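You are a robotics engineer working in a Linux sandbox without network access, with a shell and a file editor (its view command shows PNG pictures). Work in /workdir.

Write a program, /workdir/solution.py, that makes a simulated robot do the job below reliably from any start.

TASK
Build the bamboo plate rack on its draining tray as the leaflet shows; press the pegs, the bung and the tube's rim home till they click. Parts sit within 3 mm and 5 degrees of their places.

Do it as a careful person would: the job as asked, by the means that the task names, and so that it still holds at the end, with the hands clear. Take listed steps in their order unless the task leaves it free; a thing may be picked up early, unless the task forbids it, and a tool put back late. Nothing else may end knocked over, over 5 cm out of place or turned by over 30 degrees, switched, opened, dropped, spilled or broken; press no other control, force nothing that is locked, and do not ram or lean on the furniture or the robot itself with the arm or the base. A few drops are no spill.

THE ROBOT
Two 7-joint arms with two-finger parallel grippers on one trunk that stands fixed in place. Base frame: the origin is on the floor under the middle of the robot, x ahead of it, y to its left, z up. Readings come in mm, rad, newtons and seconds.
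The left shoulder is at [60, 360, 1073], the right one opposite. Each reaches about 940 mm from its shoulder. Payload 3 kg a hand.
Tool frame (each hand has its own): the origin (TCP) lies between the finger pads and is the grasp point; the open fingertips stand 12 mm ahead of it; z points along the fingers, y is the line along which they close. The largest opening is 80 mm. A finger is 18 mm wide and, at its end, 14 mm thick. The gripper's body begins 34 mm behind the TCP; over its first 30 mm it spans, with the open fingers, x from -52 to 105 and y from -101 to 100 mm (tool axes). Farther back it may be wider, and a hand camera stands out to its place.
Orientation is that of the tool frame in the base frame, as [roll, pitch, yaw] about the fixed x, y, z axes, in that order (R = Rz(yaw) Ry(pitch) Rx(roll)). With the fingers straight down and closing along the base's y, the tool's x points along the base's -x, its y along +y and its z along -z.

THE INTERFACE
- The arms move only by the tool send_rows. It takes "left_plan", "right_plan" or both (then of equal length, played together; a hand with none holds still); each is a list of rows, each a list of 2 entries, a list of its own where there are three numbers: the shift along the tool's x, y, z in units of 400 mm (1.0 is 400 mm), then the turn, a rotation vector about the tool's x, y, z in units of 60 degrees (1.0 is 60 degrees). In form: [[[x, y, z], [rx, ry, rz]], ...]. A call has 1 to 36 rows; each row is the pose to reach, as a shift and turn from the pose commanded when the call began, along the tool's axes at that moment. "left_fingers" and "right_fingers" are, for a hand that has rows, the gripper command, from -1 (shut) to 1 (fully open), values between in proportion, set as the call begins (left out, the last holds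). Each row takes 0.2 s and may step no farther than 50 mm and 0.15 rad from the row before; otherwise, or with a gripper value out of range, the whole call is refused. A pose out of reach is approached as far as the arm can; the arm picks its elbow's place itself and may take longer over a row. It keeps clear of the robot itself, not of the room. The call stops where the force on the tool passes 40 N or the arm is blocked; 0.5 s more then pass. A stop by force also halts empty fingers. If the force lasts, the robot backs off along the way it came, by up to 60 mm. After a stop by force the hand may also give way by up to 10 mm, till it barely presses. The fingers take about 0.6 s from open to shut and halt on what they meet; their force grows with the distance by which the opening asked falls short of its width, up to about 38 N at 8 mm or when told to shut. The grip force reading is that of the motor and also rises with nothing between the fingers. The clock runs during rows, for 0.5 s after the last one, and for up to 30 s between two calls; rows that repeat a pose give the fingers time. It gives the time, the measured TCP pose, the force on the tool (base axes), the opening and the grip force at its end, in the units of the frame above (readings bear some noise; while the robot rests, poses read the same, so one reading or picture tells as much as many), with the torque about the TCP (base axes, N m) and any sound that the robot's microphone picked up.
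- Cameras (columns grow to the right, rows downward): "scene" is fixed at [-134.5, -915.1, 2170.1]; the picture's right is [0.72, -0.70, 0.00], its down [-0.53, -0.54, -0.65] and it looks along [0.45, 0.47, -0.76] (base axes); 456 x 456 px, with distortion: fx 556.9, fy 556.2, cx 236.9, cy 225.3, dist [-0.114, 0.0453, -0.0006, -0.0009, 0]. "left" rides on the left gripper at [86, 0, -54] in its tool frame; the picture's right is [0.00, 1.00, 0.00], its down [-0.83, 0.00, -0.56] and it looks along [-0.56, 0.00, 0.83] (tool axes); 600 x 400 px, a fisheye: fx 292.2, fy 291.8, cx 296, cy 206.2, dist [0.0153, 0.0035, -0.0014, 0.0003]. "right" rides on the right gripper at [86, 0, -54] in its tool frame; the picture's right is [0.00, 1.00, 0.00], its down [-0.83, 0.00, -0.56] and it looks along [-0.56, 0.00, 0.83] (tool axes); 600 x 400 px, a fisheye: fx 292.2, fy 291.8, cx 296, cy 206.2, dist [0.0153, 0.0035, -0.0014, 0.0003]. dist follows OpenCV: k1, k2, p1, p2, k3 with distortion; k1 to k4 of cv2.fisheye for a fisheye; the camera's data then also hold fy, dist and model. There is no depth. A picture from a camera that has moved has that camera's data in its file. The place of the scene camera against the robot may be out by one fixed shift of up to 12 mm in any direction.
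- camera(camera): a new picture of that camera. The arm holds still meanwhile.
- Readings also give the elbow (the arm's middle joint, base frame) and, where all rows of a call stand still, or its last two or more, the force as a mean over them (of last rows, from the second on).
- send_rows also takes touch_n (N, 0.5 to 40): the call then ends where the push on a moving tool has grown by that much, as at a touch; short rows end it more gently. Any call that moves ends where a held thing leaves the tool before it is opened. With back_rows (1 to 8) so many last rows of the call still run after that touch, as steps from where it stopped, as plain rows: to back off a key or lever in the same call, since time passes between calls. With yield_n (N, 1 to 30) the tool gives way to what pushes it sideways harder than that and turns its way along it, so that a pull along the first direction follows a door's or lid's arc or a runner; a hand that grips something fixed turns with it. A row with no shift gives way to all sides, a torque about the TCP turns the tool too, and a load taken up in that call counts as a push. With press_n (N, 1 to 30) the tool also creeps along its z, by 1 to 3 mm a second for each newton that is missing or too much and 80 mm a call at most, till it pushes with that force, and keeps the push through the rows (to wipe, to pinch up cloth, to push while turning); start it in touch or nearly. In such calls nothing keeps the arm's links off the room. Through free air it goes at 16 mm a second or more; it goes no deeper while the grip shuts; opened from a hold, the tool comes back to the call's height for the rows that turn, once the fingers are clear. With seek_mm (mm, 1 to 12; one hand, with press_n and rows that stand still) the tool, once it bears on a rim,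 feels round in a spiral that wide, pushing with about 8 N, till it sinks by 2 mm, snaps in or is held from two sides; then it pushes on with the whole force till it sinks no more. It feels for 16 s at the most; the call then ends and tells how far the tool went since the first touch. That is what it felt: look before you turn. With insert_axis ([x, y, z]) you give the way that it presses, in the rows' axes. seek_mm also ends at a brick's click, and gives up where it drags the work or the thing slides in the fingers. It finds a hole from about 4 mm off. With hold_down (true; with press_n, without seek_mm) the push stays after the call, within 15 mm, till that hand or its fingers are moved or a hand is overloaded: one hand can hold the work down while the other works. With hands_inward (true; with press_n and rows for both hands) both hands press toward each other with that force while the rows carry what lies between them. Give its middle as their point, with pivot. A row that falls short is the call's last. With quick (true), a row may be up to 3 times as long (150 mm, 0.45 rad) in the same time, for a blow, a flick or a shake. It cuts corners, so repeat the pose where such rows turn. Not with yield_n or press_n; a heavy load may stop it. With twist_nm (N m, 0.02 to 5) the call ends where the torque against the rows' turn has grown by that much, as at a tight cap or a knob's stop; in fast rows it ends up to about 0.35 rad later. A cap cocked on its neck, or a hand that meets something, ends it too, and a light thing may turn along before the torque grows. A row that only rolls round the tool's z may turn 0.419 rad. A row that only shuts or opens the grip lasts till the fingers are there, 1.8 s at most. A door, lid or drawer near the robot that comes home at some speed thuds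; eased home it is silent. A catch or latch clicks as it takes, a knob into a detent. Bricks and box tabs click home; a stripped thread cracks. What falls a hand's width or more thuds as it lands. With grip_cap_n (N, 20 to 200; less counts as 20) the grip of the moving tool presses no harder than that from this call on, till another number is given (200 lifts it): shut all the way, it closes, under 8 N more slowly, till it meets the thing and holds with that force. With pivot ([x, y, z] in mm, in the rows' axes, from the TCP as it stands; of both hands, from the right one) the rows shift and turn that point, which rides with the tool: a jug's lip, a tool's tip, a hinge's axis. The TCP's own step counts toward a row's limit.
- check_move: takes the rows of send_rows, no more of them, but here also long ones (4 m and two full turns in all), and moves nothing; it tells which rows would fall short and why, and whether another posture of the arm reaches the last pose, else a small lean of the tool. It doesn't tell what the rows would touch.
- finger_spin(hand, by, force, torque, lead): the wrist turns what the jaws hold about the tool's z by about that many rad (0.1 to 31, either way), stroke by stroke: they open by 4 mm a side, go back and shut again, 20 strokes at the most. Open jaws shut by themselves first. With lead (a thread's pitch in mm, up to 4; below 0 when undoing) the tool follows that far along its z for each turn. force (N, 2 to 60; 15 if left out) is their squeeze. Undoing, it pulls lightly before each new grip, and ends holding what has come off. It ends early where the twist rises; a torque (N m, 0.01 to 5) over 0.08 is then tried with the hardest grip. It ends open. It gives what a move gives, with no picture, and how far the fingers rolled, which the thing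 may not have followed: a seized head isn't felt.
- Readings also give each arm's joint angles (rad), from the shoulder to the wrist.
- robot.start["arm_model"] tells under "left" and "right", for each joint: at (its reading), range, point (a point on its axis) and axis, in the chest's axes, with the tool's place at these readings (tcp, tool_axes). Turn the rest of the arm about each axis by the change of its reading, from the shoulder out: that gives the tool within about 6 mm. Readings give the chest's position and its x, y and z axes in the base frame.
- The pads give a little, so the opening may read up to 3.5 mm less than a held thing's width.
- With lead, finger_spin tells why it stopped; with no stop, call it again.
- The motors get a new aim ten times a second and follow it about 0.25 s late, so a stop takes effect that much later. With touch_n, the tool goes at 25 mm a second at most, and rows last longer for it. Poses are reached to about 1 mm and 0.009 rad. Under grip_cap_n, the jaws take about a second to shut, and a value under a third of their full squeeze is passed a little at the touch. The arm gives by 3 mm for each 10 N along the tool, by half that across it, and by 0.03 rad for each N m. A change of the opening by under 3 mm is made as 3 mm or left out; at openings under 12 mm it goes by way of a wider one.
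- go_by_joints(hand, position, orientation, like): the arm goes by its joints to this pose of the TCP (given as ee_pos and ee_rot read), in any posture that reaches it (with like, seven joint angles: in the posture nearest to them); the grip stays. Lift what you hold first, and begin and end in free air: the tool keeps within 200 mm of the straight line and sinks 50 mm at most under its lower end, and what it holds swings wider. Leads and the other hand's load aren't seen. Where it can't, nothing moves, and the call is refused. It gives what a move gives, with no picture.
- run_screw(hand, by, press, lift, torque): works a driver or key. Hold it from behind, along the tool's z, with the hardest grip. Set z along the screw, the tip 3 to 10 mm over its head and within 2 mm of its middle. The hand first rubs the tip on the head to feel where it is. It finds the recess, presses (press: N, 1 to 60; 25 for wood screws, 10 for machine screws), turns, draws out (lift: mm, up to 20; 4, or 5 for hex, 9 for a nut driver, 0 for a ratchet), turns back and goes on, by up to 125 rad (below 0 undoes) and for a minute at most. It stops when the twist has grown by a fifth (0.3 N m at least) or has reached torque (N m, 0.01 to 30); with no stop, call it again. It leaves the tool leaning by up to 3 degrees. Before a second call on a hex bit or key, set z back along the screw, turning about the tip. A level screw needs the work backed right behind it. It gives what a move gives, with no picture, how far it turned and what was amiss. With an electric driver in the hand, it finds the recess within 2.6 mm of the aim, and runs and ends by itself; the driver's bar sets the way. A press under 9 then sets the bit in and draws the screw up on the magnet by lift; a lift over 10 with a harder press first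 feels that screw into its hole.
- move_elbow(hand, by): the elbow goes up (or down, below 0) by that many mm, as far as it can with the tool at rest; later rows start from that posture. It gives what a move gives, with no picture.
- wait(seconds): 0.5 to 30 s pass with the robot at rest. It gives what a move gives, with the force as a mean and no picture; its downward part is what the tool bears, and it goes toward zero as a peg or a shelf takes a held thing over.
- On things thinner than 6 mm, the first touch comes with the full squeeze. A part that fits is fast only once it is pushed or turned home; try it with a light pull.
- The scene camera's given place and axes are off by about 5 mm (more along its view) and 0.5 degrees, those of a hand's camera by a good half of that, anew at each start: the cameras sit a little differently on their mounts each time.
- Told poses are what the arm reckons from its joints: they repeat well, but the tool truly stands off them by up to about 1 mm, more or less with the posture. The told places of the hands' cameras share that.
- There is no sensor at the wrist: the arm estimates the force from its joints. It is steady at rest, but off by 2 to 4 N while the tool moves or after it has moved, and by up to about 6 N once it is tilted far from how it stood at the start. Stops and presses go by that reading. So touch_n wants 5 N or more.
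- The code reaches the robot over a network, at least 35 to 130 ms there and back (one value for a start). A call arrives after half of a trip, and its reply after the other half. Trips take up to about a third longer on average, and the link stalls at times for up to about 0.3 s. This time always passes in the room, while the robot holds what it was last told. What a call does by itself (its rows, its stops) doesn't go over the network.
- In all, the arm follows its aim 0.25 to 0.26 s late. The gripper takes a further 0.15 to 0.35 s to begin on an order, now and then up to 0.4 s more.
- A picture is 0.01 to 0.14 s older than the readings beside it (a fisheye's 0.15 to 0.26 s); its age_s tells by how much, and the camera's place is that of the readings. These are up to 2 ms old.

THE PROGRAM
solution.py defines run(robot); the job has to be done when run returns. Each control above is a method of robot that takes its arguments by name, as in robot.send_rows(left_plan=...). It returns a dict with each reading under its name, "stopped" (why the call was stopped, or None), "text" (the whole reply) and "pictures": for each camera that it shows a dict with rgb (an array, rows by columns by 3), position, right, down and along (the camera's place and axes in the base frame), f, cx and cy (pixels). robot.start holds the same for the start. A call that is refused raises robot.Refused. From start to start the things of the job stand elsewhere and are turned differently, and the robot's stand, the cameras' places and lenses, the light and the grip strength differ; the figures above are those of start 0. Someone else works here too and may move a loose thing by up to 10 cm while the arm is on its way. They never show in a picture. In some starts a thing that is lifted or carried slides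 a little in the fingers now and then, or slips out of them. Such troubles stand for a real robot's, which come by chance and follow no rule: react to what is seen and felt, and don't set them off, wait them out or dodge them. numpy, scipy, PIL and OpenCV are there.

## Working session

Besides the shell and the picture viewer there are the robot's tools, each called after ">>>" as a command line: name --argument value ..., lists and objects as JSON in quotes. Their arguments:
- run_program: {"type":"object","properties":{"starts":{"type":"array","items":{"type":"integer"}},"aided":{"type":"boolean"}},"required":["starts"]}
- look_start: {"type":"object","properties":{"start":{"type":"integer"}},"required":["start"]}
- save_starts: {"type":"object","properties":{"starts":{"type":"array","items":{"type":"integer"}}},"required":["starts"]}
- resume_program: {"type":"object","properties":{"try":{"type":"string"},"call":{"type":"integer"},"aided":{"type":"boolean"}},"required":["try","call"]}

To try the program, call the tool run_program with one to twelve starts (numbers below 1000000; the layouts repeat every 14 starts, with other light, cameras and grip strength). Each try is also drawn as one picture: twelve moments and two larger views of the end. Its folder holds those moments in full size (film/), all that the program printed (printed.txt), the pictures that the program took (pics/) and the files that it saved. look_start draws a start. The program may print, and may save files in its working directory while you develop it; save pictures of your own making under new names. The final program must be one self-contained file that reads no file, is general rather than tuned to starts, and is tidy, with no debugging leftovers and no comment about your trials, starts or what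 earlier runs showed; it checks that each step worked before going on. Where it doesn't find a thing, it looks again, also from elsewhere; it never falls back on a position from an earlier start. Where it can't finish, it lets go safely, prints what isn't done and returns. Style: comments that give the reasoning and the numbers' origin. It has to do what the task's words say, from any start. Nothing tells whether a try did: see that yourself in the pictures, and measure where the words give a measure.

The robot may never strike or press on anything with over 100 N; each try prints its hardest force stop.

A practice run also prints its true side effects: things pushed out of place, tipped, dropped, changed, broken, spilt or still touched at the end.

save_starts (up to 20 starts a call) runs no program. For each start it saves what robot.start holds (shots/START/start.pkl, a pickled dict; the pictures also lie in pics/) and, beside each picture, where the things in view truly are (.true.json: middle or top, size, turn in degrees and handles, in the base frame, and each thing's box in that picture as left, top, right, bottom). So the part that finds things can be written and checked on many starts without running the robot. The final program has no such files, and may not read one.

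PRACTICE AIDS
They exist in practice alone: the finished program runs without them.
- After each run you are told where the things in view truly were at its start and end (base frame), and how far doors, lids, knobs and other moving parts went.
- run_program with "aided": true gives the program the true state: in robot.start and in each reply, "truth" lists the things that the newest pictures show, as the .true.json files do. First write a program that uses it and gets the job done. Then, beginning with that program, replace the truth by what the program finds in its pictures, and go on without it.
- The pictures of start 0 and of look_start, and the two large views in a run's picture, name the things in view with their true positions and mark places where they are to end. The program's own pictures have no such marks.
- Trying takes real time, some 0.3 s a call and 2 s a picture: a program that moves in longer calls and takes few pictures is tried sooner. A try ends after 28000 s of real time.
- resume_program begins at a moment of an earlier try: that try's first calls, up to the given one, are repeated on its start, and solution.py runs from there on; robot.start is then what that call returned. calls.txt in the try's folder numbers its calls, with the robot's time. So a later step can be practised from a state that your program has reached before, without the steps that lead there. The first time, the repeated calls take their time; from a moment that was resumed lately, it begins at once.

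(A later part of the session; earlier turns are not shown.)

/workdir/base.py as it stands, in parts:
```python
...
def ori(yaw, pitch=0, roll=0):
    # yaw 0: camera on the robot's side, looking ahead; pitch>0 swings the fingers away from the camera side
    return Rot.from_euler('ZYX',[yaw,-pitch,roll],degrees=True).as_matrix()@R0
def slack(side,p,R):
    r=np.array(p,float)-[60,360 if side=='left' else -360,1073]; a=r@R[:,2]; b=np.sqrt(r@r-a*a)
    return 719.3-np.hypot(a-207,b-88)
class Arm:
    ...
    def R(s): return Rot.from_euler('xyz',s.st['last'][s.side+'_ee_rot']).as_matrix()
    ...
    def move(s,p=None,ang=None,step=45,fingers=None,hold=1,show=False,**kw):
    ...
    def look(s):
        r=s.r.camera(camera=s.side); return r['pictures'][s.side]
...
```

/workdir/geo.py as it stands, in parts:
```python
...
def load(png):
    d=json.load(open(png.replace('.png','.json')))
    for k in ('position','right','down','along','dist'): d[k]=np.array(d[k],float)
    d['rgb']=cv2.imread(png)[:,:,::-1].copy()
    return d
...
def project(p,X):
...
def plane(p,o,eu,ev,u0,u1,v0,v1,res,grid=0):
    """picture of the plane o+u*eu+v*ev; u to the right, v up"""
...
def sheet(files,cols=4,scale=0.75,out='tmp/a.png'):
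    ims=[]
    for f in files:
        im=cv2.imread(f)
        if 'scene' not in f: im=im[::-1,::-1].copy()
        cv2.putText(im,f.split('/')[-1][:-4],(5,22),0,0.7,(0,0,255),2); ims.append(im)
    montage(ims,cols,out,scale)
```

View /workdir/tmp/a.png

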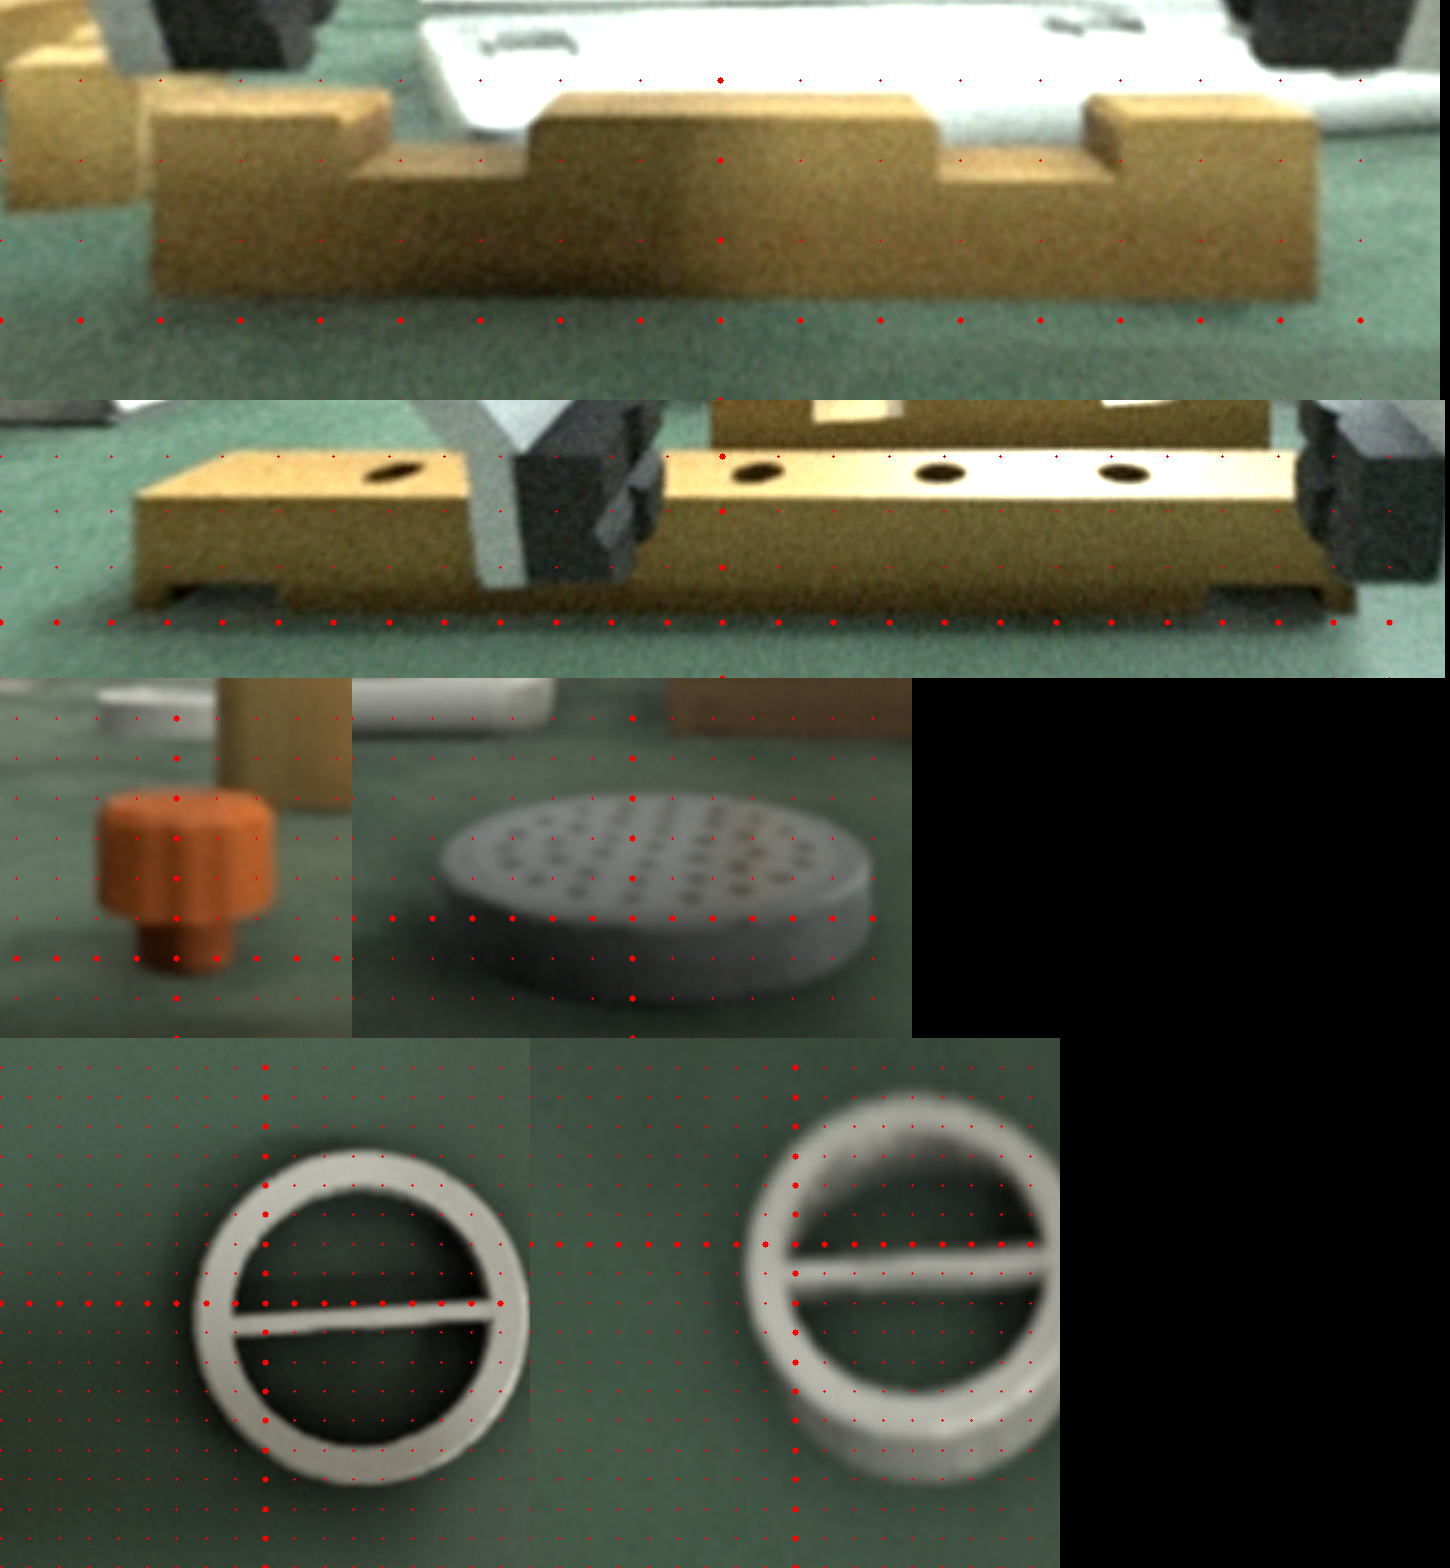

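```bash
cd /workdir; cat > truth.py <<'E'
import json
def things(s):
    T={}
    for c in ['scene','left','right']:
        for t in json.load(open(f'/workdir/shots/{s}/pics/000_{c}.true.json'))['things']:
            T[(t['name'],tuple(t['centre']))]=t
    return [T[k] for k in sorted(T)]
E
python3 - <<'E'
from base import *
from truth import things
def best(side,c,yaw,z,offs,pitches=np.arange(-45,1,5),rolls=(0,)):
    b=(-999,)
    for y in (yaw,yaw+180):
        for o in offs:
            for p in pitches:
              for r in rolls:
                a=np.radians(y); P=[c[0]+o*np.cos(a),c[1]+o*np.sin(a),z]
                b=max(b,(round(slack(side,P,ori(y,p,r))),-abs(p),o))
    return b
for s in range(14):
    T=things(s); tr=[t for t in T if 'tray' in t['name']][0]; a=np.radians(tr['yaw']); M=np.array([[np.cos(a),-np.sin(a)],[np.sin(a),np.cos(a)]]); c=np.array(tr['centre'][:2])
    f=lambda side,c,yaw,z,o:'%d/%d'%(best(side,c,yaw,z,[0])[0],best(side,c,yaw,z,[-o,o])[0])
    print(s,'pick',[t['name'][5]+f('left',t['centre'],t['yaw'],757,70 if 'rail' in t['name'] else 17) for t in T if t['name'] in('rack foot','rack rail')],
      'feet',[f('left',c+M@[u,0],tr['yaw']+90,760,17)+' '+f('right',c+M@[u,0],tr['yaw']+90,760,17) for u in (-130,58)],
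      'rails',[f('left',c+M@[-36,v],tr['yaw'],772,70)+' '+f('right',c+M@[-36,v],tr['yaw'],772,70) for v in (38,-38)])
print()
def need(side,c,z,m=8):
    az=np.degrees(np.arctan2(c[1]-(360 if side=='left' else -360),c[0]-60))
    for p in range(0,61,3):
        if slack(side,[c[0],c[1],z],ori(az+180,-p))>m: return p
    return '-'
for s in range(14):
    T=things(s); tr=[t for t in T if 'tray' in t['name']][0]; a=np.radians(tr['yaw']); M=np.array([[np.cos(a),-np.sin(a)],[np.sin(a),np.cos(a)]]); c=np.array(tr['centre'][:2])
    g=lambda n:[t['centre'] for t in T if n in t['name']]
    print(s,'pegs',[need('right',p,814) for p in sorted(g('peg'))[-3:]],'holes',[[need('right',c+M@[-36+u,v],835) for u in (-72,0,72)] for v in (38,-38)],'socket',[(need('right',c+M@[122,32],z),need('left',c+M@[122,32],z)) for z in (770,860)],'boss',need('right',c+M@[122,-52],760),need('left',c+M@[122,-52],760),'tube',need('right',g('tube')[0],830),'sieve',need('right',g('sieve')[0],755))
E
```

```text
0 pick ['f244/258', 'f152/167', 'r244/302', 'r189/252'] feet ['52/68 14/24', '17/32 141/153'] rails ['-74/-70 43/78', '0/5 104/141']
1 pick ['f179/181', 'f162/177', 'r127/190', 'r51/104'] feet ['119/132 92/106', '12/24 159/174'] rails ['12/38 42/53', '77/106 114/127']
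2 pick ['f181/183', 'f42/46', 'r193/247', 'r180/243'] feet ['116/131 58/72', '26/39 141/156'] rails ['3/23 27/43', '73/94 97/115']
3 pick ['f221/236', 'f62/77', 'r116/174', 'r18/80'] feet ['126/140 65/79', '25/37 137/152'] rails ['17/41 19/32', '84/111 91/105']
4 pick ['f277/292', 'f68/83', 'r204/241', 'r168/230'] feet ['-86/-80 -64/-61', '82/89 114/118'] rails ['19/73 99/161', '59/116 71/130']
5 pick ['f214/229', 'f112/127', 'r215/237', 'r-24/-2'] feet ['193/208 21/31', '143/157 149/161'] rails ['76/83 52/87', '149/157 112/150']
6 pick ['f236/251', 'f48/62', 'r222/283', 'r123/185'] feet ['244/254 147/150', '93/100 -32/-29'] rails ['214/262 106/165', '165/208 133/194']
7 pick ['f231/245', 'f159/174', 'r168/230', 'r153/208'] feet ['95/107 80/95', '-32/-21 118/133'] rails ['-4/31 -6/-1', '57/95 69/74']
8 pick ['f274/289', 'f90/106', 'r219/281', 'r152/216'] feet ['153/168 1/13', '86/100 105/119'] rails ['35/47 -3/22', '108/121 63/91']
9 pick ['f172/175', 'f91/107', 'r241/301', 'r171/233'] feet ['-15/-5 151/166', '114/126 111/125'] rails ['77/116 105/110', '17/53 30/35']
10 pick ['f247/251', 'f154/169', 'r225/278', 'r121/184'] feet ['138/151 31/46', '24/35 84/100'] rails ['34/63 -39/-31', '98/130 35/44']
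11 pick ['f188/191', 'f118/132', 'r251/312', 'r101/165'] feet ['-115/-111 -44/-39', '60/65 129/134'] rails ['9/67 108/167', '42/102 73/129']
12 pick ['f287/301', 'f68/83', 'r133/196', 'r123/187'] feet ['182/184 122/133', '0/1 -22/-13'] rails ['173/236 35/77', '156/218 89/134']
13 pick ['f169/184', 'f66/82', 'r222/258', 'r120/184'] feet ['157/171 41/54', '70/83 130/144'] rails ['45/62 17/35', '114/134 86/107']

0 pegs [0, 0, 0] holes [[24, 6, 0], [6, 0, 0]] socket [(0, '-'), (0, '-')] boss 0 18 tube 3 sieve 30
1 pegs [0, 0, 3] holes [[6, 0, 0], [0, 0, 0]] socket [(0, '-'), (0, '-')] boss 0 30 tube 0 sieve 0
2 pegs [6, 6, 21] holes [[15, 6, 0], [0, 0, 0]] socket [(0, '-'), (0, '-')] boss 0 21 tube 0 sieve 0
3 pegs [0, 0, 0] holes [[15, 6, 0], [0, 0, 0]] socket [(0, '-'), (0, '-')] boss 0 24 tube 9 sieve 0
4 pegs [0, 0, 9] holes [[21, 0, 0], [30, 6, 0]] socket [(0, 0), (0, 0)] boss 0 0 tube 15 sieve 0
5 pegs [0, 0, 0] holes [[21, 6, 0], [3, 0, 0]] socket [(0, 0), (0, 0)] boss 0 0 tube 0 sieve 0
6 pegs [0, 3, 15] holes [[0, 0, 15], [0, 0, 9]] socket [('-', 3), ('-', 0)] boss - 18 tube 0 sieve 0
7 pegs [3, 6, 18] holes [[12, 6, 3], [0, 0, 0]] socket [(3, '-'), (0, '-')] boss 0 - tube 0 sieve 0
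8 pegs [0, 0, 6] holes [[36, 18, 6], [12, 0, 0]] socket [(0, 24), (0, 18)] boss 0 0 tube 0 sieve 0
9 pegs [0, 0, 0] holes [[0, 0, 0], [0, 0, 3]] socket [(0, 0), (0, 0)] boss 18 0 tube 24 sieve 0
10 pegs [0, 0, 0] holes [[30, 21, 15], [6, 0, 0]] socket [(12, '-'), (9, '-')] boss 0 24 tube 0 sieve 0
11 pegs [0, 0, 0] holes [[15, 0, 0], [27, 6, 0]] socket [(0, 0), (0, 0)] boss 0 0 tube 0 sieve 0
12 pegs [0, 0, 3] holes [[0, 12, 36], [0, 0, 15]] socket [('-', 30), ('-', 24)] boss - - tube 42 sieve 30
13 pegs [0, 0, 3] holes [[21, 9, 0], [0, 0, 0]] socket [(0, 30), (0, 24)] boss 0 6 tube 0 sieve 0
```

```bash
cd /workdir; cat base.py > solution.py; cat >> solution.py <<'E'
def run(robot):
    st={}; L=Arm(robot,'left',st); R=Arm(robot,'right',st)
    R.move([650,-250,950],[0,0])
    R.move([655,-120,800],[92,0],fingers=-0.5)
    R.move([655.5,-120,757],[92,0],step=10); R.look()
    R.move(fingers=-1,hold=6); R.look()
    R.move([725.5,-120,757],[92,0],step=8); R.look()
    R.move(fingers=-0.5,hold=5)
    R.move([725.5,-120,900],[92,0])
    R.move([684,-311,900],[180,-30],fingers=-0.3)
    R.move([684,-311,814],[180,-30],step=15); R.look()
    R.move(fingers=-1,hold=6); R.look()
    R.move([684,-311,900],[180,-30],step=15); R.look()
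    R.move([600,-150,950],[180,-30])
    L.move([560,-20,900],[-90,50]); L.look()
    L.move([560,100,1000],[-90,0])
    R.move([684,-311,900],[180,-30])
    R.move([684,-311,860],[180,-30],step=10); R.look()
    R.move([684,-311,810],[180,-30],step=5,touch_n=8); R.look()
    R.move(fingers=-0.3,hold=5)
    R.move([684,-311,920],[180,-30],step=15)
    R.move([860,-474,920],[180,-25],fingers=1)
    R.move([860,-474,757],[180,-25],step=15); R.look()
    R.move(fingers=-1,hold=6); R.look()
    R.move([860,-474,950],[180,-25],step=15); R.look()
    R.move([600,-150,980],[180,-25])
    R.move([600,-150,980],[90,0])
    L.move([560,-20,900],[-90,70]); L.look()
    R.move([640,-110,980],[90,0]); L.look()
    L.move([560,100,1000],[-90,0])
    R.move([600,-150,980],[180,-25])
    R.move([860,-474,950],[180,-25])
    R.move([860,-474,757.5],[180,-25],step=15)
    R.move(fingers=1,hold=6)
    R.move([860,-474,950],[180,-25],step=15)
E
```

```text
(no output)
```

>>> run_program --starts '[1]'

```text
start 1: the program ran to its end; ended at 81 s after 47 calls; force stops 1, the hardest at 40 N; side effects: none; picture: runs/007_start1/film.png
truly, at the start (base frame, mm): draining tray middle [749.0, -100.0, 751.0], turned -88.0 degrees; rack foot middle [597.0, 28.0, 752.0], turned -105.0 degrees; rack rail middle [793.0, 184.0, 751.0], turned -8.0 degrees; rack foot middle [735.0, 126.0, 752.0], turned 2.0 degrees; rack rail middle [888.0, 377.0, 751.0], turned -147.0 degrees; drain sieve middle [562.0, -290.0, 744.0], turned -8.0 degrees; chopstick tube middle [705.0, -525.0, 792.0], turned -17.0 degrees; rack peg middle [684.0, -311.0, 784.0], turned -95.0 degrees; rack peg middle [728.0, -315.0, 784.0], turned -95.0 degrees; rack peg middle [772.0, -318.0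, 784.0], turned -95.0 degrees; rack peg middle [816.0, -322.0, 784.0], turned -95.0 degrees; rack peg middle [860.0, -326.0, 784.0], turned -95.0 degrees; rack peg middle [681.0, -355.0, 784.0], turned -95.0 degrees; rack peg middle [725.0, -359.0, 784.0], turned -95.0 degrees; rack peg middle [769.0, -362.0, 784.0], turned -95.0 degrees; rack peg middle [812.0, -366.0, 784.0], turned -95.0 degrees
truly, at the end (base frame, mm): draining tray middle [818.0, -100.0, 751.0], turned -88.0 degrees; rack foot middle [597.0, 28.0, 752.0], turned -105.0 degrees; rack rail middle [793.0, 184.0, 751.0], turned -8.0 degrees; rack foot middle [735.0, 126.0, 752.0], turned 2.0 degrees; rack rail middle [888.0, 377.0, 751.0], turned -147.0 degrees; drain sieve middle [562.0, -290.0, 744.0], turned -8.0 degrees; chopstick tube middle [705.0, -525.0, 792.0], turned -17.0 degrees; rack peg middle [684.0, -311.0, 784.0], turned -95.0 degrees; rack peg middle [728.0, -314.0, 784.0], turned -95.0 degrees; rack peg middle [772.0, -318.0, 784.0], turned -95.0 degrees; rack peg middle [816.0, -322.0, 784.0], turned -95.0 degrees; rack peg middle [860.0, -325.0, 784.0], turned -95.0 degrees; rack peg middle [681.0, -355.0, 784.0], turned -95.0 degrees; rack peg middle [725.0, -358.0, 784.0], turned -95.0 degrees; rack peg middle [768.0, -362.0, 784.0], turned -95.0 degrees; rack peg middle [812.0, -366.0, 784.0], turned -95.0 degrees
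  920] [180 -30   0] d [ 0.   0.4 -0.4] F [1.1, 0.7, 0.3] gap 28.2 0.0 None err [0.    0.001 0.002] 
r t 46.0 -> [ 860 -474  920] [180 -25   0] d [ 0.6  0.1 -0.5] F [1.2, 0.1, 0.1] gap 79.9 0.1 None err [ 0.001 -0.001 -0.003] 
r t 48.9 -> [ 860 -474  757] [180 -25   0] d [0.3 0.5 0.6] F [0.6, 0.0, 1.6] gap 79.9 0.1 None err [-0.001 -0.001 -0.006] 
r t 50.9 -> [ 860.3 -473.5  757.6] [180. -25.   0.] d [0.2 0.2 0.2] F [1.7, 1.2, 1.6] gap 58.8 30.1 None err [-0.001 -0.001  0.002] 
r t 53.2 -> [ 860 -474  950] [180 -25   0] d [ -0.4   0.3 -73. ] F [-0.2, 0.4, 1.1] gap 1.7 0.0 stopped in row 9 (right hand): the held thing left the tool; the commanded pose is now the measured one err [ 0.    -0.     0.004] {'stopped in row 9 (right hand)': 'the held thing left the tool; the commanded pose is now the measured one'}
r t 56.0 -> [ 600 -150  980] [180 -25   0] d [-0.7  0.7 -0.4] F [0.6, -0.3, 0.0] gap 0.0 23.7 None err [ 0.    -0.     0.004] 
r t 59.4 -> [ 600 -150  980] [90  0  0] d [ 0.2 -1.   0.5] F [0.1, -0.2, -0.2] gap 0.0 23.3 None err [-0.003  0.004  0.   ] 
l t 62.1 -> [560 -20 900] [-90  70   0] d [-0.1  0.6  0.2] F [3.8, 1.5, 0.5] gap 79.9 0.1 None err [-0.002  0.004  0.001] 
r t 63.3 -> [ 640 -110  980] [90  0  0] d [ 0.2  0.3 -1. ] F [1.1, -1.4, 1.3] gap 0.0 23.0 None err [ 0.    -0.006 -0.004] 
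l t 66.2 -> [ 560  100 1000] [-90   0   0] d [ 0.8  0.  -0.4] F [-0.2, -0.2, 0.2] gap 79.9 0.1 None err [ 0.002 -0.006 -0.003] 
r t 69.5 -> [ 600 -150  980] [180 -25   0] d [-1.1  0.3  0.3] F [-0.4, -1.5, 1.3] gap 0.0 23.2 None err [ 0.     0.004 -0.002] 
r t 72.4 -> [ 860 -474  950] [180 -25   0] d [-0.3 -0.7  0.2] F [1.5, 1.3, 2.3] gap 0.0 23.7 None err [ 0.     0.004 -0.002] 
r t 75.7 -> [ 860.  -474.   757.5] [180 -25   0] d [0.7 0.3 7.8] F [-0.7, -0.4, 13.1] gap 0.0 23.3 None err [ 0.003  0.004 -0.002] 
r t 77.6 -> [ 860.7 -473.7  765.3] [180. -25.   0.] d [ 1.4 -1.5  2.7] F [0.6, 1.0, 3.2] gap 36.0 0.1 stopped in row 3 (right hand): the force on the tool passed its limit at 40 N (the readings are from after the stop); the commanded pose is now the measured one err [-0.003 -0.004  0.009] {'stops so far': '1, the hardest at 40 N', 'stopped in row 3 (right hand)': 'the force on the tool passed its limit at 40 N (the readings are from after the stop); the commanded pose is now the measured one'}
r t 81.0 -> [ 860 -474  950] [180 -25   0] d [-0.5  0.4 -1.5] F [1.1, 0.5, 2.0] gap 32.0 0.1 None err [ 0.001 -0.001  0.003] {'stops so far': '1, the hardest at 40 N'}
```

```bash
cd /workdir; head -21 runs/007_start1/printed.txt | cut -c1-220;python3 -c "
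from geo import *
import glob
sheet(sorted(glob.glob('runs/007_start1/pics/*.png'))[4:],4,0.75)"
```

```text
r t 3.5 -> [ 650 -250  950] [0 0 0] d [ 0.3 -0.6  0.1] F [2.0, 0.4, 1.3] gap 79.9 0.0 None err [ 0.001  0.    -0.001] 
r t 6.9 -> [ 655 -120  800] [92  0  0] d [ 0.3  0.4 -0.4] F [2.0, -1.1, 2.7] gap 19.7 0.0 None err [0.002 0.002 0.003] 
r t 8.6 -> [ 655.5 -120.   757. ] [92  0  0] d [0.2 0.  0.5] F [-0.5, 1.2, 1.0] gap 19.7 0.0 None err [ 0.001  0.    -0.004] 
r t 10.6 -> [ 655.7 -120.   757.5] [92.  0.  0.] d [-0.1  0.3  0.1] F [0.1, 0.4, 1.6] gap 2.7 30.3 None err [-0.005 -0.004  0.003] 
r t 13.2 -> [ 725.5 -120.   757. ] [92  0  0] d [ 0.  -0.1  0.5] F [0.2, -1.0, 2.0] gap 2.7 29.9 None err [-0.002  0.006  0.002] 
r t 15.1 -> [ 725.5 -120.1  757.5] [92.  0.  0.] d [0.  0.  0.1] F [-0.1, -1.5, 2.1] gap 19.7 0.2 None err [ 0.004 -0.001  0.002] 
r t 16.6 -> [ 725.5 -120.   900. ] [92  0  0] d [ 0.4 -0.3 -0.2] F [0.5, 0.6, -0.3] gap 19.7 0.0 None err [ 0.002  0.002 -0.007] 
r t 20.0 -> [ 684 -311  900] [180 -30   0] d [-0.2  0.3 -1.2] F [1.0, 1.1, -0.5] gap 27.9 0.0 None err [-0.003 -0.006 -0.002] 
r t 21.9 -> [ 684 -311  814] [180 -30   0] d [ 0.2 -0.2  0.3] F [1.2, 0.7, 1.0] gap 27.9 0.0 None err [0.    0.001 0.002] 
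r t 23.9 -> [ 684.2 -311.2  814.3] [180. -30.   0.] d [ 0.  -0.1  0.1] F [1.4, 0.6, 1.1] gap 12.2 29.6 None err [0.    0.001 0.002] 
r t 25.9 -> [ 684 -311  900] [180 -30   0] d [-0.1  0.3  0. ] F [1.2, 0.6, -0.3] gap 12.2 29.9 None err [0.    0.001 0.002] 
r t 27.7 -> [ 600 -150  950] [180 -30   0] d [-0.6 -0.6  0. ] F [1.4, 0.2, 1.1] gap 12.2 29.8 None err [ 0.003 -0.004 -0.005] 
l t 31.3 -> [560 -20 900] [-90  50   0] d [0.  0.  0.7] F [1.5, 0.3, -1.6] gap 79.9 0.0 None err [-0.002  0.001  0.001] 
l t 33.5 -> [ 560  100 1000] [-90   0   0] d [ 0.1  0.3 -0.5] F [1.0, 1.1, 0.6] gap 79.9 0.0 None err [ 0.002 -0.002 -0.   ] 
r t 35.3 -> [ 684 -311  900] [180 -30   0] d [-0.1 -0.4 -0.6] F [0.0, -1.6, 0.2] gap 12.2 30.0 None err [0.    0.001 0.   ] 
r t 36.8 -> [ 684 -311  860] [180 -30   0] d [-0.3  0.5  0.4] F [0.6, -1.3, -0.4] gap 12.2 30.3 None err [0.    0.001 0.002] 
r t 39.8 -> [ 684 -311  810] [180 -30   0] d [0.  1.  4.2] F [0.4, 1.2, 0.4] gap 12.2 29.9 stopped in row 12 (right hand): the force on the tool changed by as much as was asked; the commanded pose now lies on the row's l
r t 41.6 -> [ 684.  -310.   814.2] [180. -30.   0.] d [ 0.1 -0.1  0. ] F [0.6, 1.5, 0.3] gap 28.2 0.0 None err [0.    0.001 0.002] 
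r t 44.0 -> [ 684 -311  920] [180 -30   0] d [ 0.   0.4 -0.4] F [1.1, 0.7, 0.3] gap 28.2 0.0 None err [0.    0.001 0.002] 
r t 46.0 -> [ 860 -474  920] [180 -25   0] d [ 0.6  0.1 -0.5] F [1.2, 0.1, 0.1] gap 79.9 0.1 None err [ 0.001 -0.001 -0.003] 
r t 48.9 -> [ 860 -474  757] [180 -25   0] d [0.3 0.5 0.6] F [0.6, 0.0, 1.6] gap 79.9 0.1 None err [-0.001 -0.001 -0.006] 
```

View /workdir/tmp/a.png

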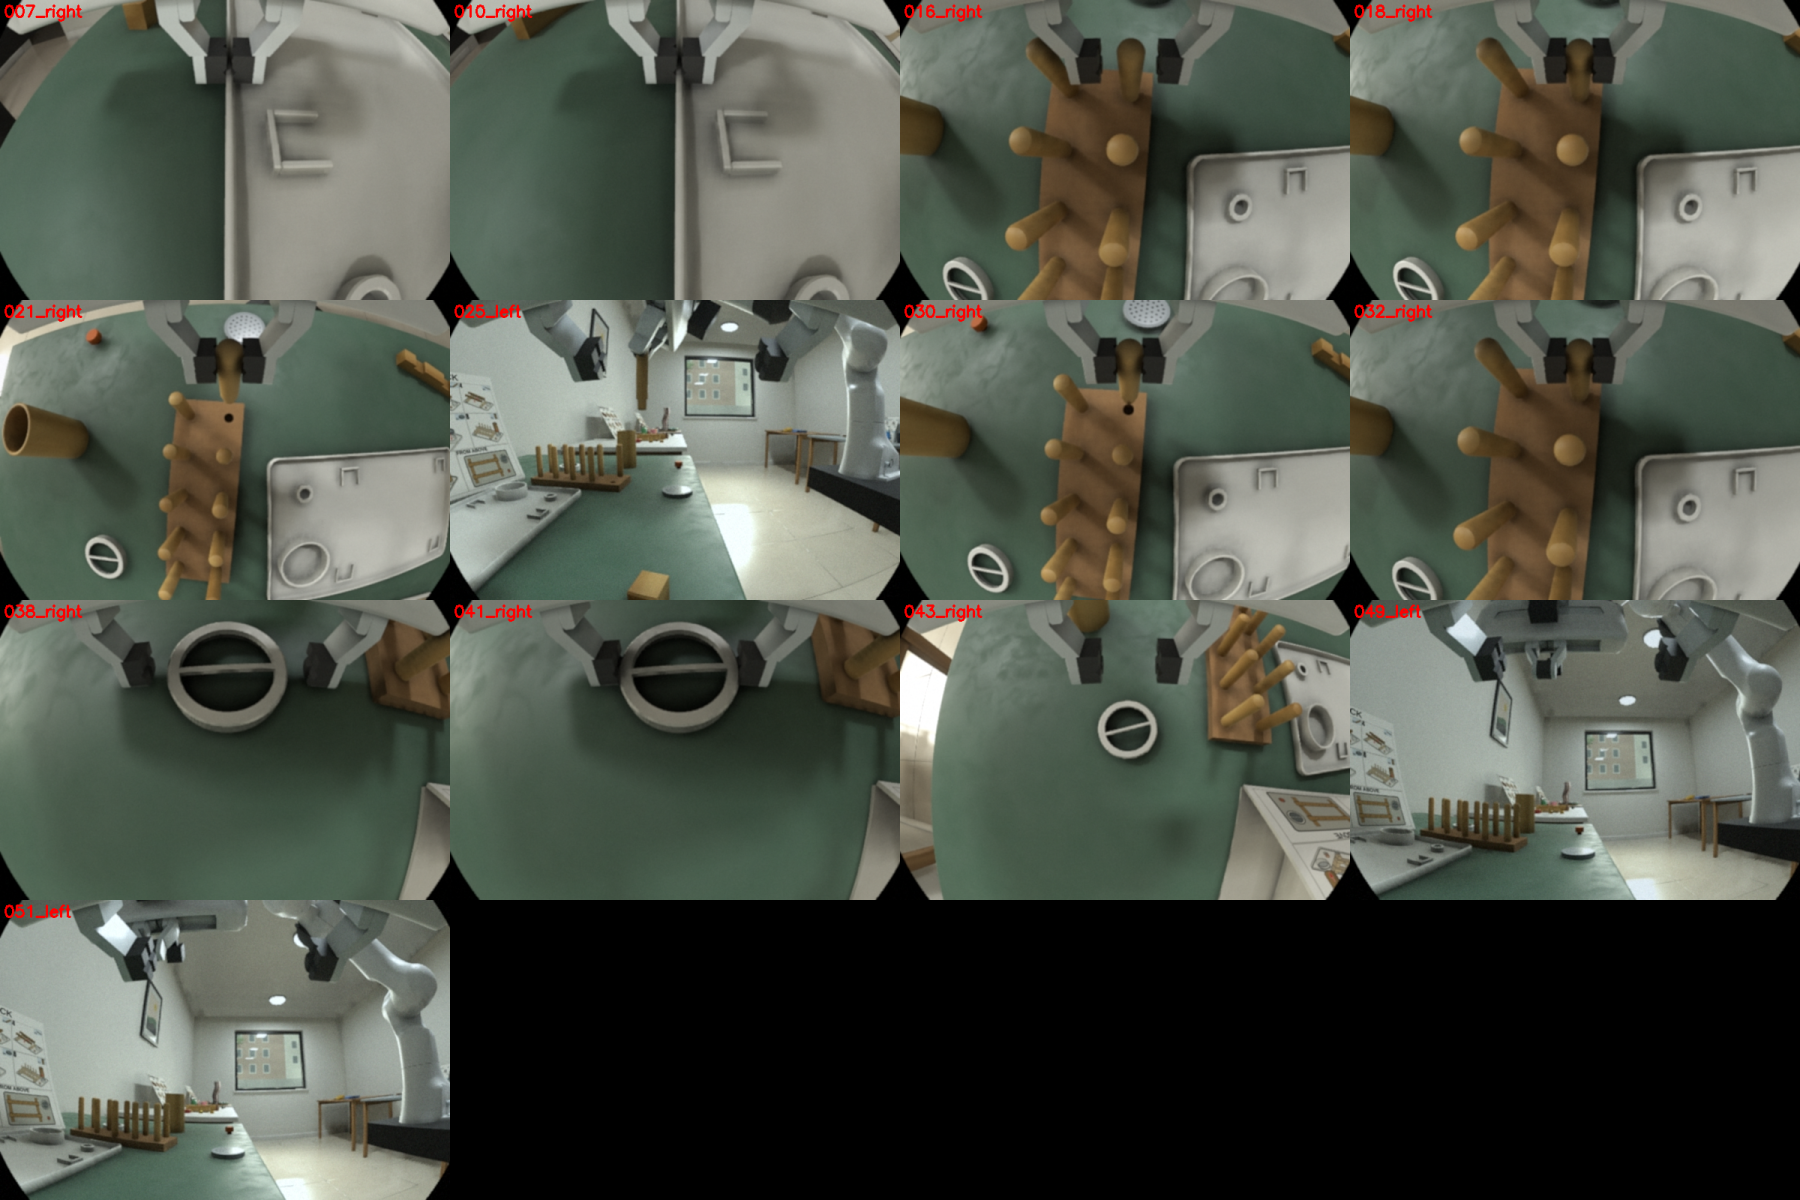

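```bash
cd /workdir; python3 - <<'E'
from geo import *
from truth import things
# colour statistics: log chroma of the table and of the parts in the hand cameras
import glob
def feat(c): 
    c=np.log(np.array(c,float)+4); return np.array([c.mean(),c[0]-c[1],c[1]-c[2]])
for s in list(range(14))+[14,15,29,1001]:
    T=things(s)
    p=load(f'shots/{s}/pics/000_left.png')
    def col(X):
        uv=project(p,np.array(X,float)).round().astype(int); uv=uv[(uv[:,0]>0)&(uv[:,0]<600)&(uv[:,1]>0)&(uv[:,1]<400)]
        return np.median(p['rgb'][uv[:,1],uv[:,0]],axis=0) if len(uv) else np.zeros(3)
    g=np.array([(x,y,740) for x in range(620,800,10) for y in range(100,500,10)])
    tb=col(g); w=[]
    for t in T:
        if 'rail' in t['name']:
            a=np.radians(t['yaw']); w+=[(t['centre'][0]+u*np.cos(a),t['centre'][1]+u*np.sin(a),762) for u in (-95,-54,-18,18,54,95)]
    tr=[t for t in T if 'tray' in t['name']][0]['centre']
    y=col([(tr[0]+i,tr[1]+j,743) for i in range(-60,60,10) for j in range(-60,60,10)])
    print(s,tb,feat(tb).round(2),'wood',(feat(col(w))-feat(tb)).round(2),'tray',(feat(y)-feat(tb)).round(2),y)
p=load('runs/006_start1/pics/028_right.png'); im=p['rgb'][::-1,::-1]
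tb=feat(np.median(im[200:260,170:240].reshape(-1,3),0))
for n,(x,y) in dict(brown=(305,180),peg=(280,295),tube=(135,125),tray=(520,170),finger=(140,25),pad=(185,85)).items(): print(n,im[y,x],(feat(im[y-1:y+2,x-1:x+2].reshape(-1,3).mean(0))-tb).round(2))
p=load('runs/006_start1/pics/044_right.png'); im=p['rgb'][::-1,::-1]
for n,(x,y) in dict(bung=(366,279),sieve=(146,270),leaflet=(230,8)).items(): print(n,im[y,x],(feat(im[y-1:y+2,x-1:x+2].reshape(-1,3).mean(0))-tb).round(2))
p=load('runs/006_start1/pics/015_right.png'); im=p['rgb'][::-1,::-1]
print(im[276:296,330].T)
p=load('runs/006_start1/pics/075_left.png'); im=p['rgb'][::-1,::-1]
print(im[170,262:306].T)
a=plane(load('runs/007_start1/pics/025_left.png'),[600,-150,950],[-1,0,0],[0,0,1],-40,40,-85,25,0.15,5)
cv2.imwrite('tmp/a.png',np.clip(a*1.3,0,255).astype(np.uint8))
E
```

```text
0 [50. 57. 43.] [ 3.98 -0.12  0.26] wood [0.43 0.43 0.28] tray [ 1.14  0.16 -0.22] [171. 164. 157.]
1 [46. 64. 52.] [ 4.05 -0.31  0.19] wood [0.3  0.53 0.33] tray [ 1.13  0.25 -0.16] [169. 180. 174.]
2 [43. 51. 38.] [ 3.87 -0.16  0.27] wood [0.28 0.43 0.3 ] tray [ 1.24  0.21 -0.18] [172. 163. 149.]
3 [67. 82. 66.] [ 4.32 -0.19  0.21] wood [0.18 0.46 0.3 ] tray [ 0.97  0.21 -0.16] [199.  196.  186.5]
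4 [42. 52. 36.] [ 3.85 -0.2   0.34] wood [0.15 0.49 0.24] tray [ 1.02  0.23 -0.27] [132. 128. 119.]
5 [49. 57. 41.] [ 3.96 -0.14  0.3 ] wood [0.27 0.43 0.31] tray [ 1.16  0.17 -0.2 ] [172.  167.5 151. ]
6 [67.  78.5 57. ] [ 4.26 -0.15  0.3 ] wood [0.32 0.36 0.19] tray [ 1.1   0.2  -0.24] [220.5 210.  196.5]
7 [44. 51. 37.] [ 3.86 -0.14  0.29] wood [0.33 0.43 0.3 ] tray [ 1.28  0.19 -0.19] [179. 170. 153.]
8 [67. 67. 42.] [4.12 0.   0.43] wood [0.21 0.37 0.22] tray [ 1.09  0.11 -0.3 ] [203. 181. 157.]
9 [55. 56. 38.] [ 3.97 -0.02  0.36] wood [0.29 0.37 0.34] tray [ 1.2   0.12 -0.22] [193. 173. 150.]
10 [42. 51. 39.] [ 3.87 -0.18  0.25] wood [0.17 0.45 0.3 ] tray [ 1.16  0.19 -0.18] [153. 152. 142.]
11 [45. 53. 39.] [ 3.9  -0.15  0.28] wood [0.4  0.47 0.28] tray [ 1.11  0.19 -0.19] [154. 148. 135.]
12 [72. 83. 63.] [ 4.33 -0.14  0.26] wood [0.19 0.43 0.29] tray [ 0.99  0.17 -0.18] [211.5 204.  187. ]
13 [48. 57. 44.] [ 3.98 -0.16  0.24] wood [0.42 0.45 0.31] tray [ 1.13  0.2  -0.16] [170. 163. 150.]
14 [60. 71. 54.] [ 4.18 -0.16  0.26] wood [0.16 0.4  0.27] tray [ 1.08  0.15 -0.21] [190.  192.  182.5]
15 [57. 63. 46.] [ 4.08 -0.09  0.29] wood [0.39 0.22 0.06] tray [ 1.21  0.18 -0.15] [215. 196. 170.]
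29 [55. 67. 50.] [ 4.11 -0.19  0.27] wood [0.3  0.5  0.42] tray [ 1.09  0.22 -0.17] [188.5 182.  163. ]
1001 [55. 66. 50.] [ 4.11 -0.17  0.26] wood [0.2  0.5  0.29] tray [ 1.12  0.22 -0.18] [193. 184. 170.]
brown [117  90  61] [0.23 0.45 0.17]
peg [50 63 51] [-0.23 -0.01  0.01]
tube [82 63 33] [-0.18  0.44  0.42]
tray [166 167 158] [ 0.85  0.2  -0.13]
finger [92 97 90] [ 0.31  0.16 -0.12]
pad [37 38 34] [-0.6   0.19 -0.09]
bung [177  92  40] [0.24 0.84 0.59]
sieve [126 131 132] [ 0.58  0.15 -0.19]
leaflet [159 157 147] [ 0.78  0.21 -0.12]
[[124 123 123 124 130 132 127 124 121 120 131 148 143 113  72  43  38  43
   47  48]
 [123 123 123 124 129 130 126 123 119 119 129 146 141 112  73  48  46  53
   58  60]
 [114 113 114 115 120 123 118 115 111 110 120 136 131 102  64  38  37  42
   47  49]]
[[ 57  59  58  60  60  59  58  56  58  66  92 120 137 136 138 139 140 141
  141 140 143 139 139 143 146 141 139 143 144 146 144 145 144 145 149 146
  148 141 114  74  38  25  22  25]
 [ 76  76  74  75  77  76  73  72  72  74  89 106 117 114 114 117 118 119
  117 116 119 116 118 119 121 119 118 122 122 123 121 123 123 124 127 124
  128 124 102  66  39  29  31  33]
 [ 67  67  67  68  70  67  67  65  62  58  66  74  78  71  69  75  75  76
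   75  75  75  72  75  77  79  75  72  75  77  78  76  77  76  76  81  79
   84  83  69  45  27  23  26  29]]
```

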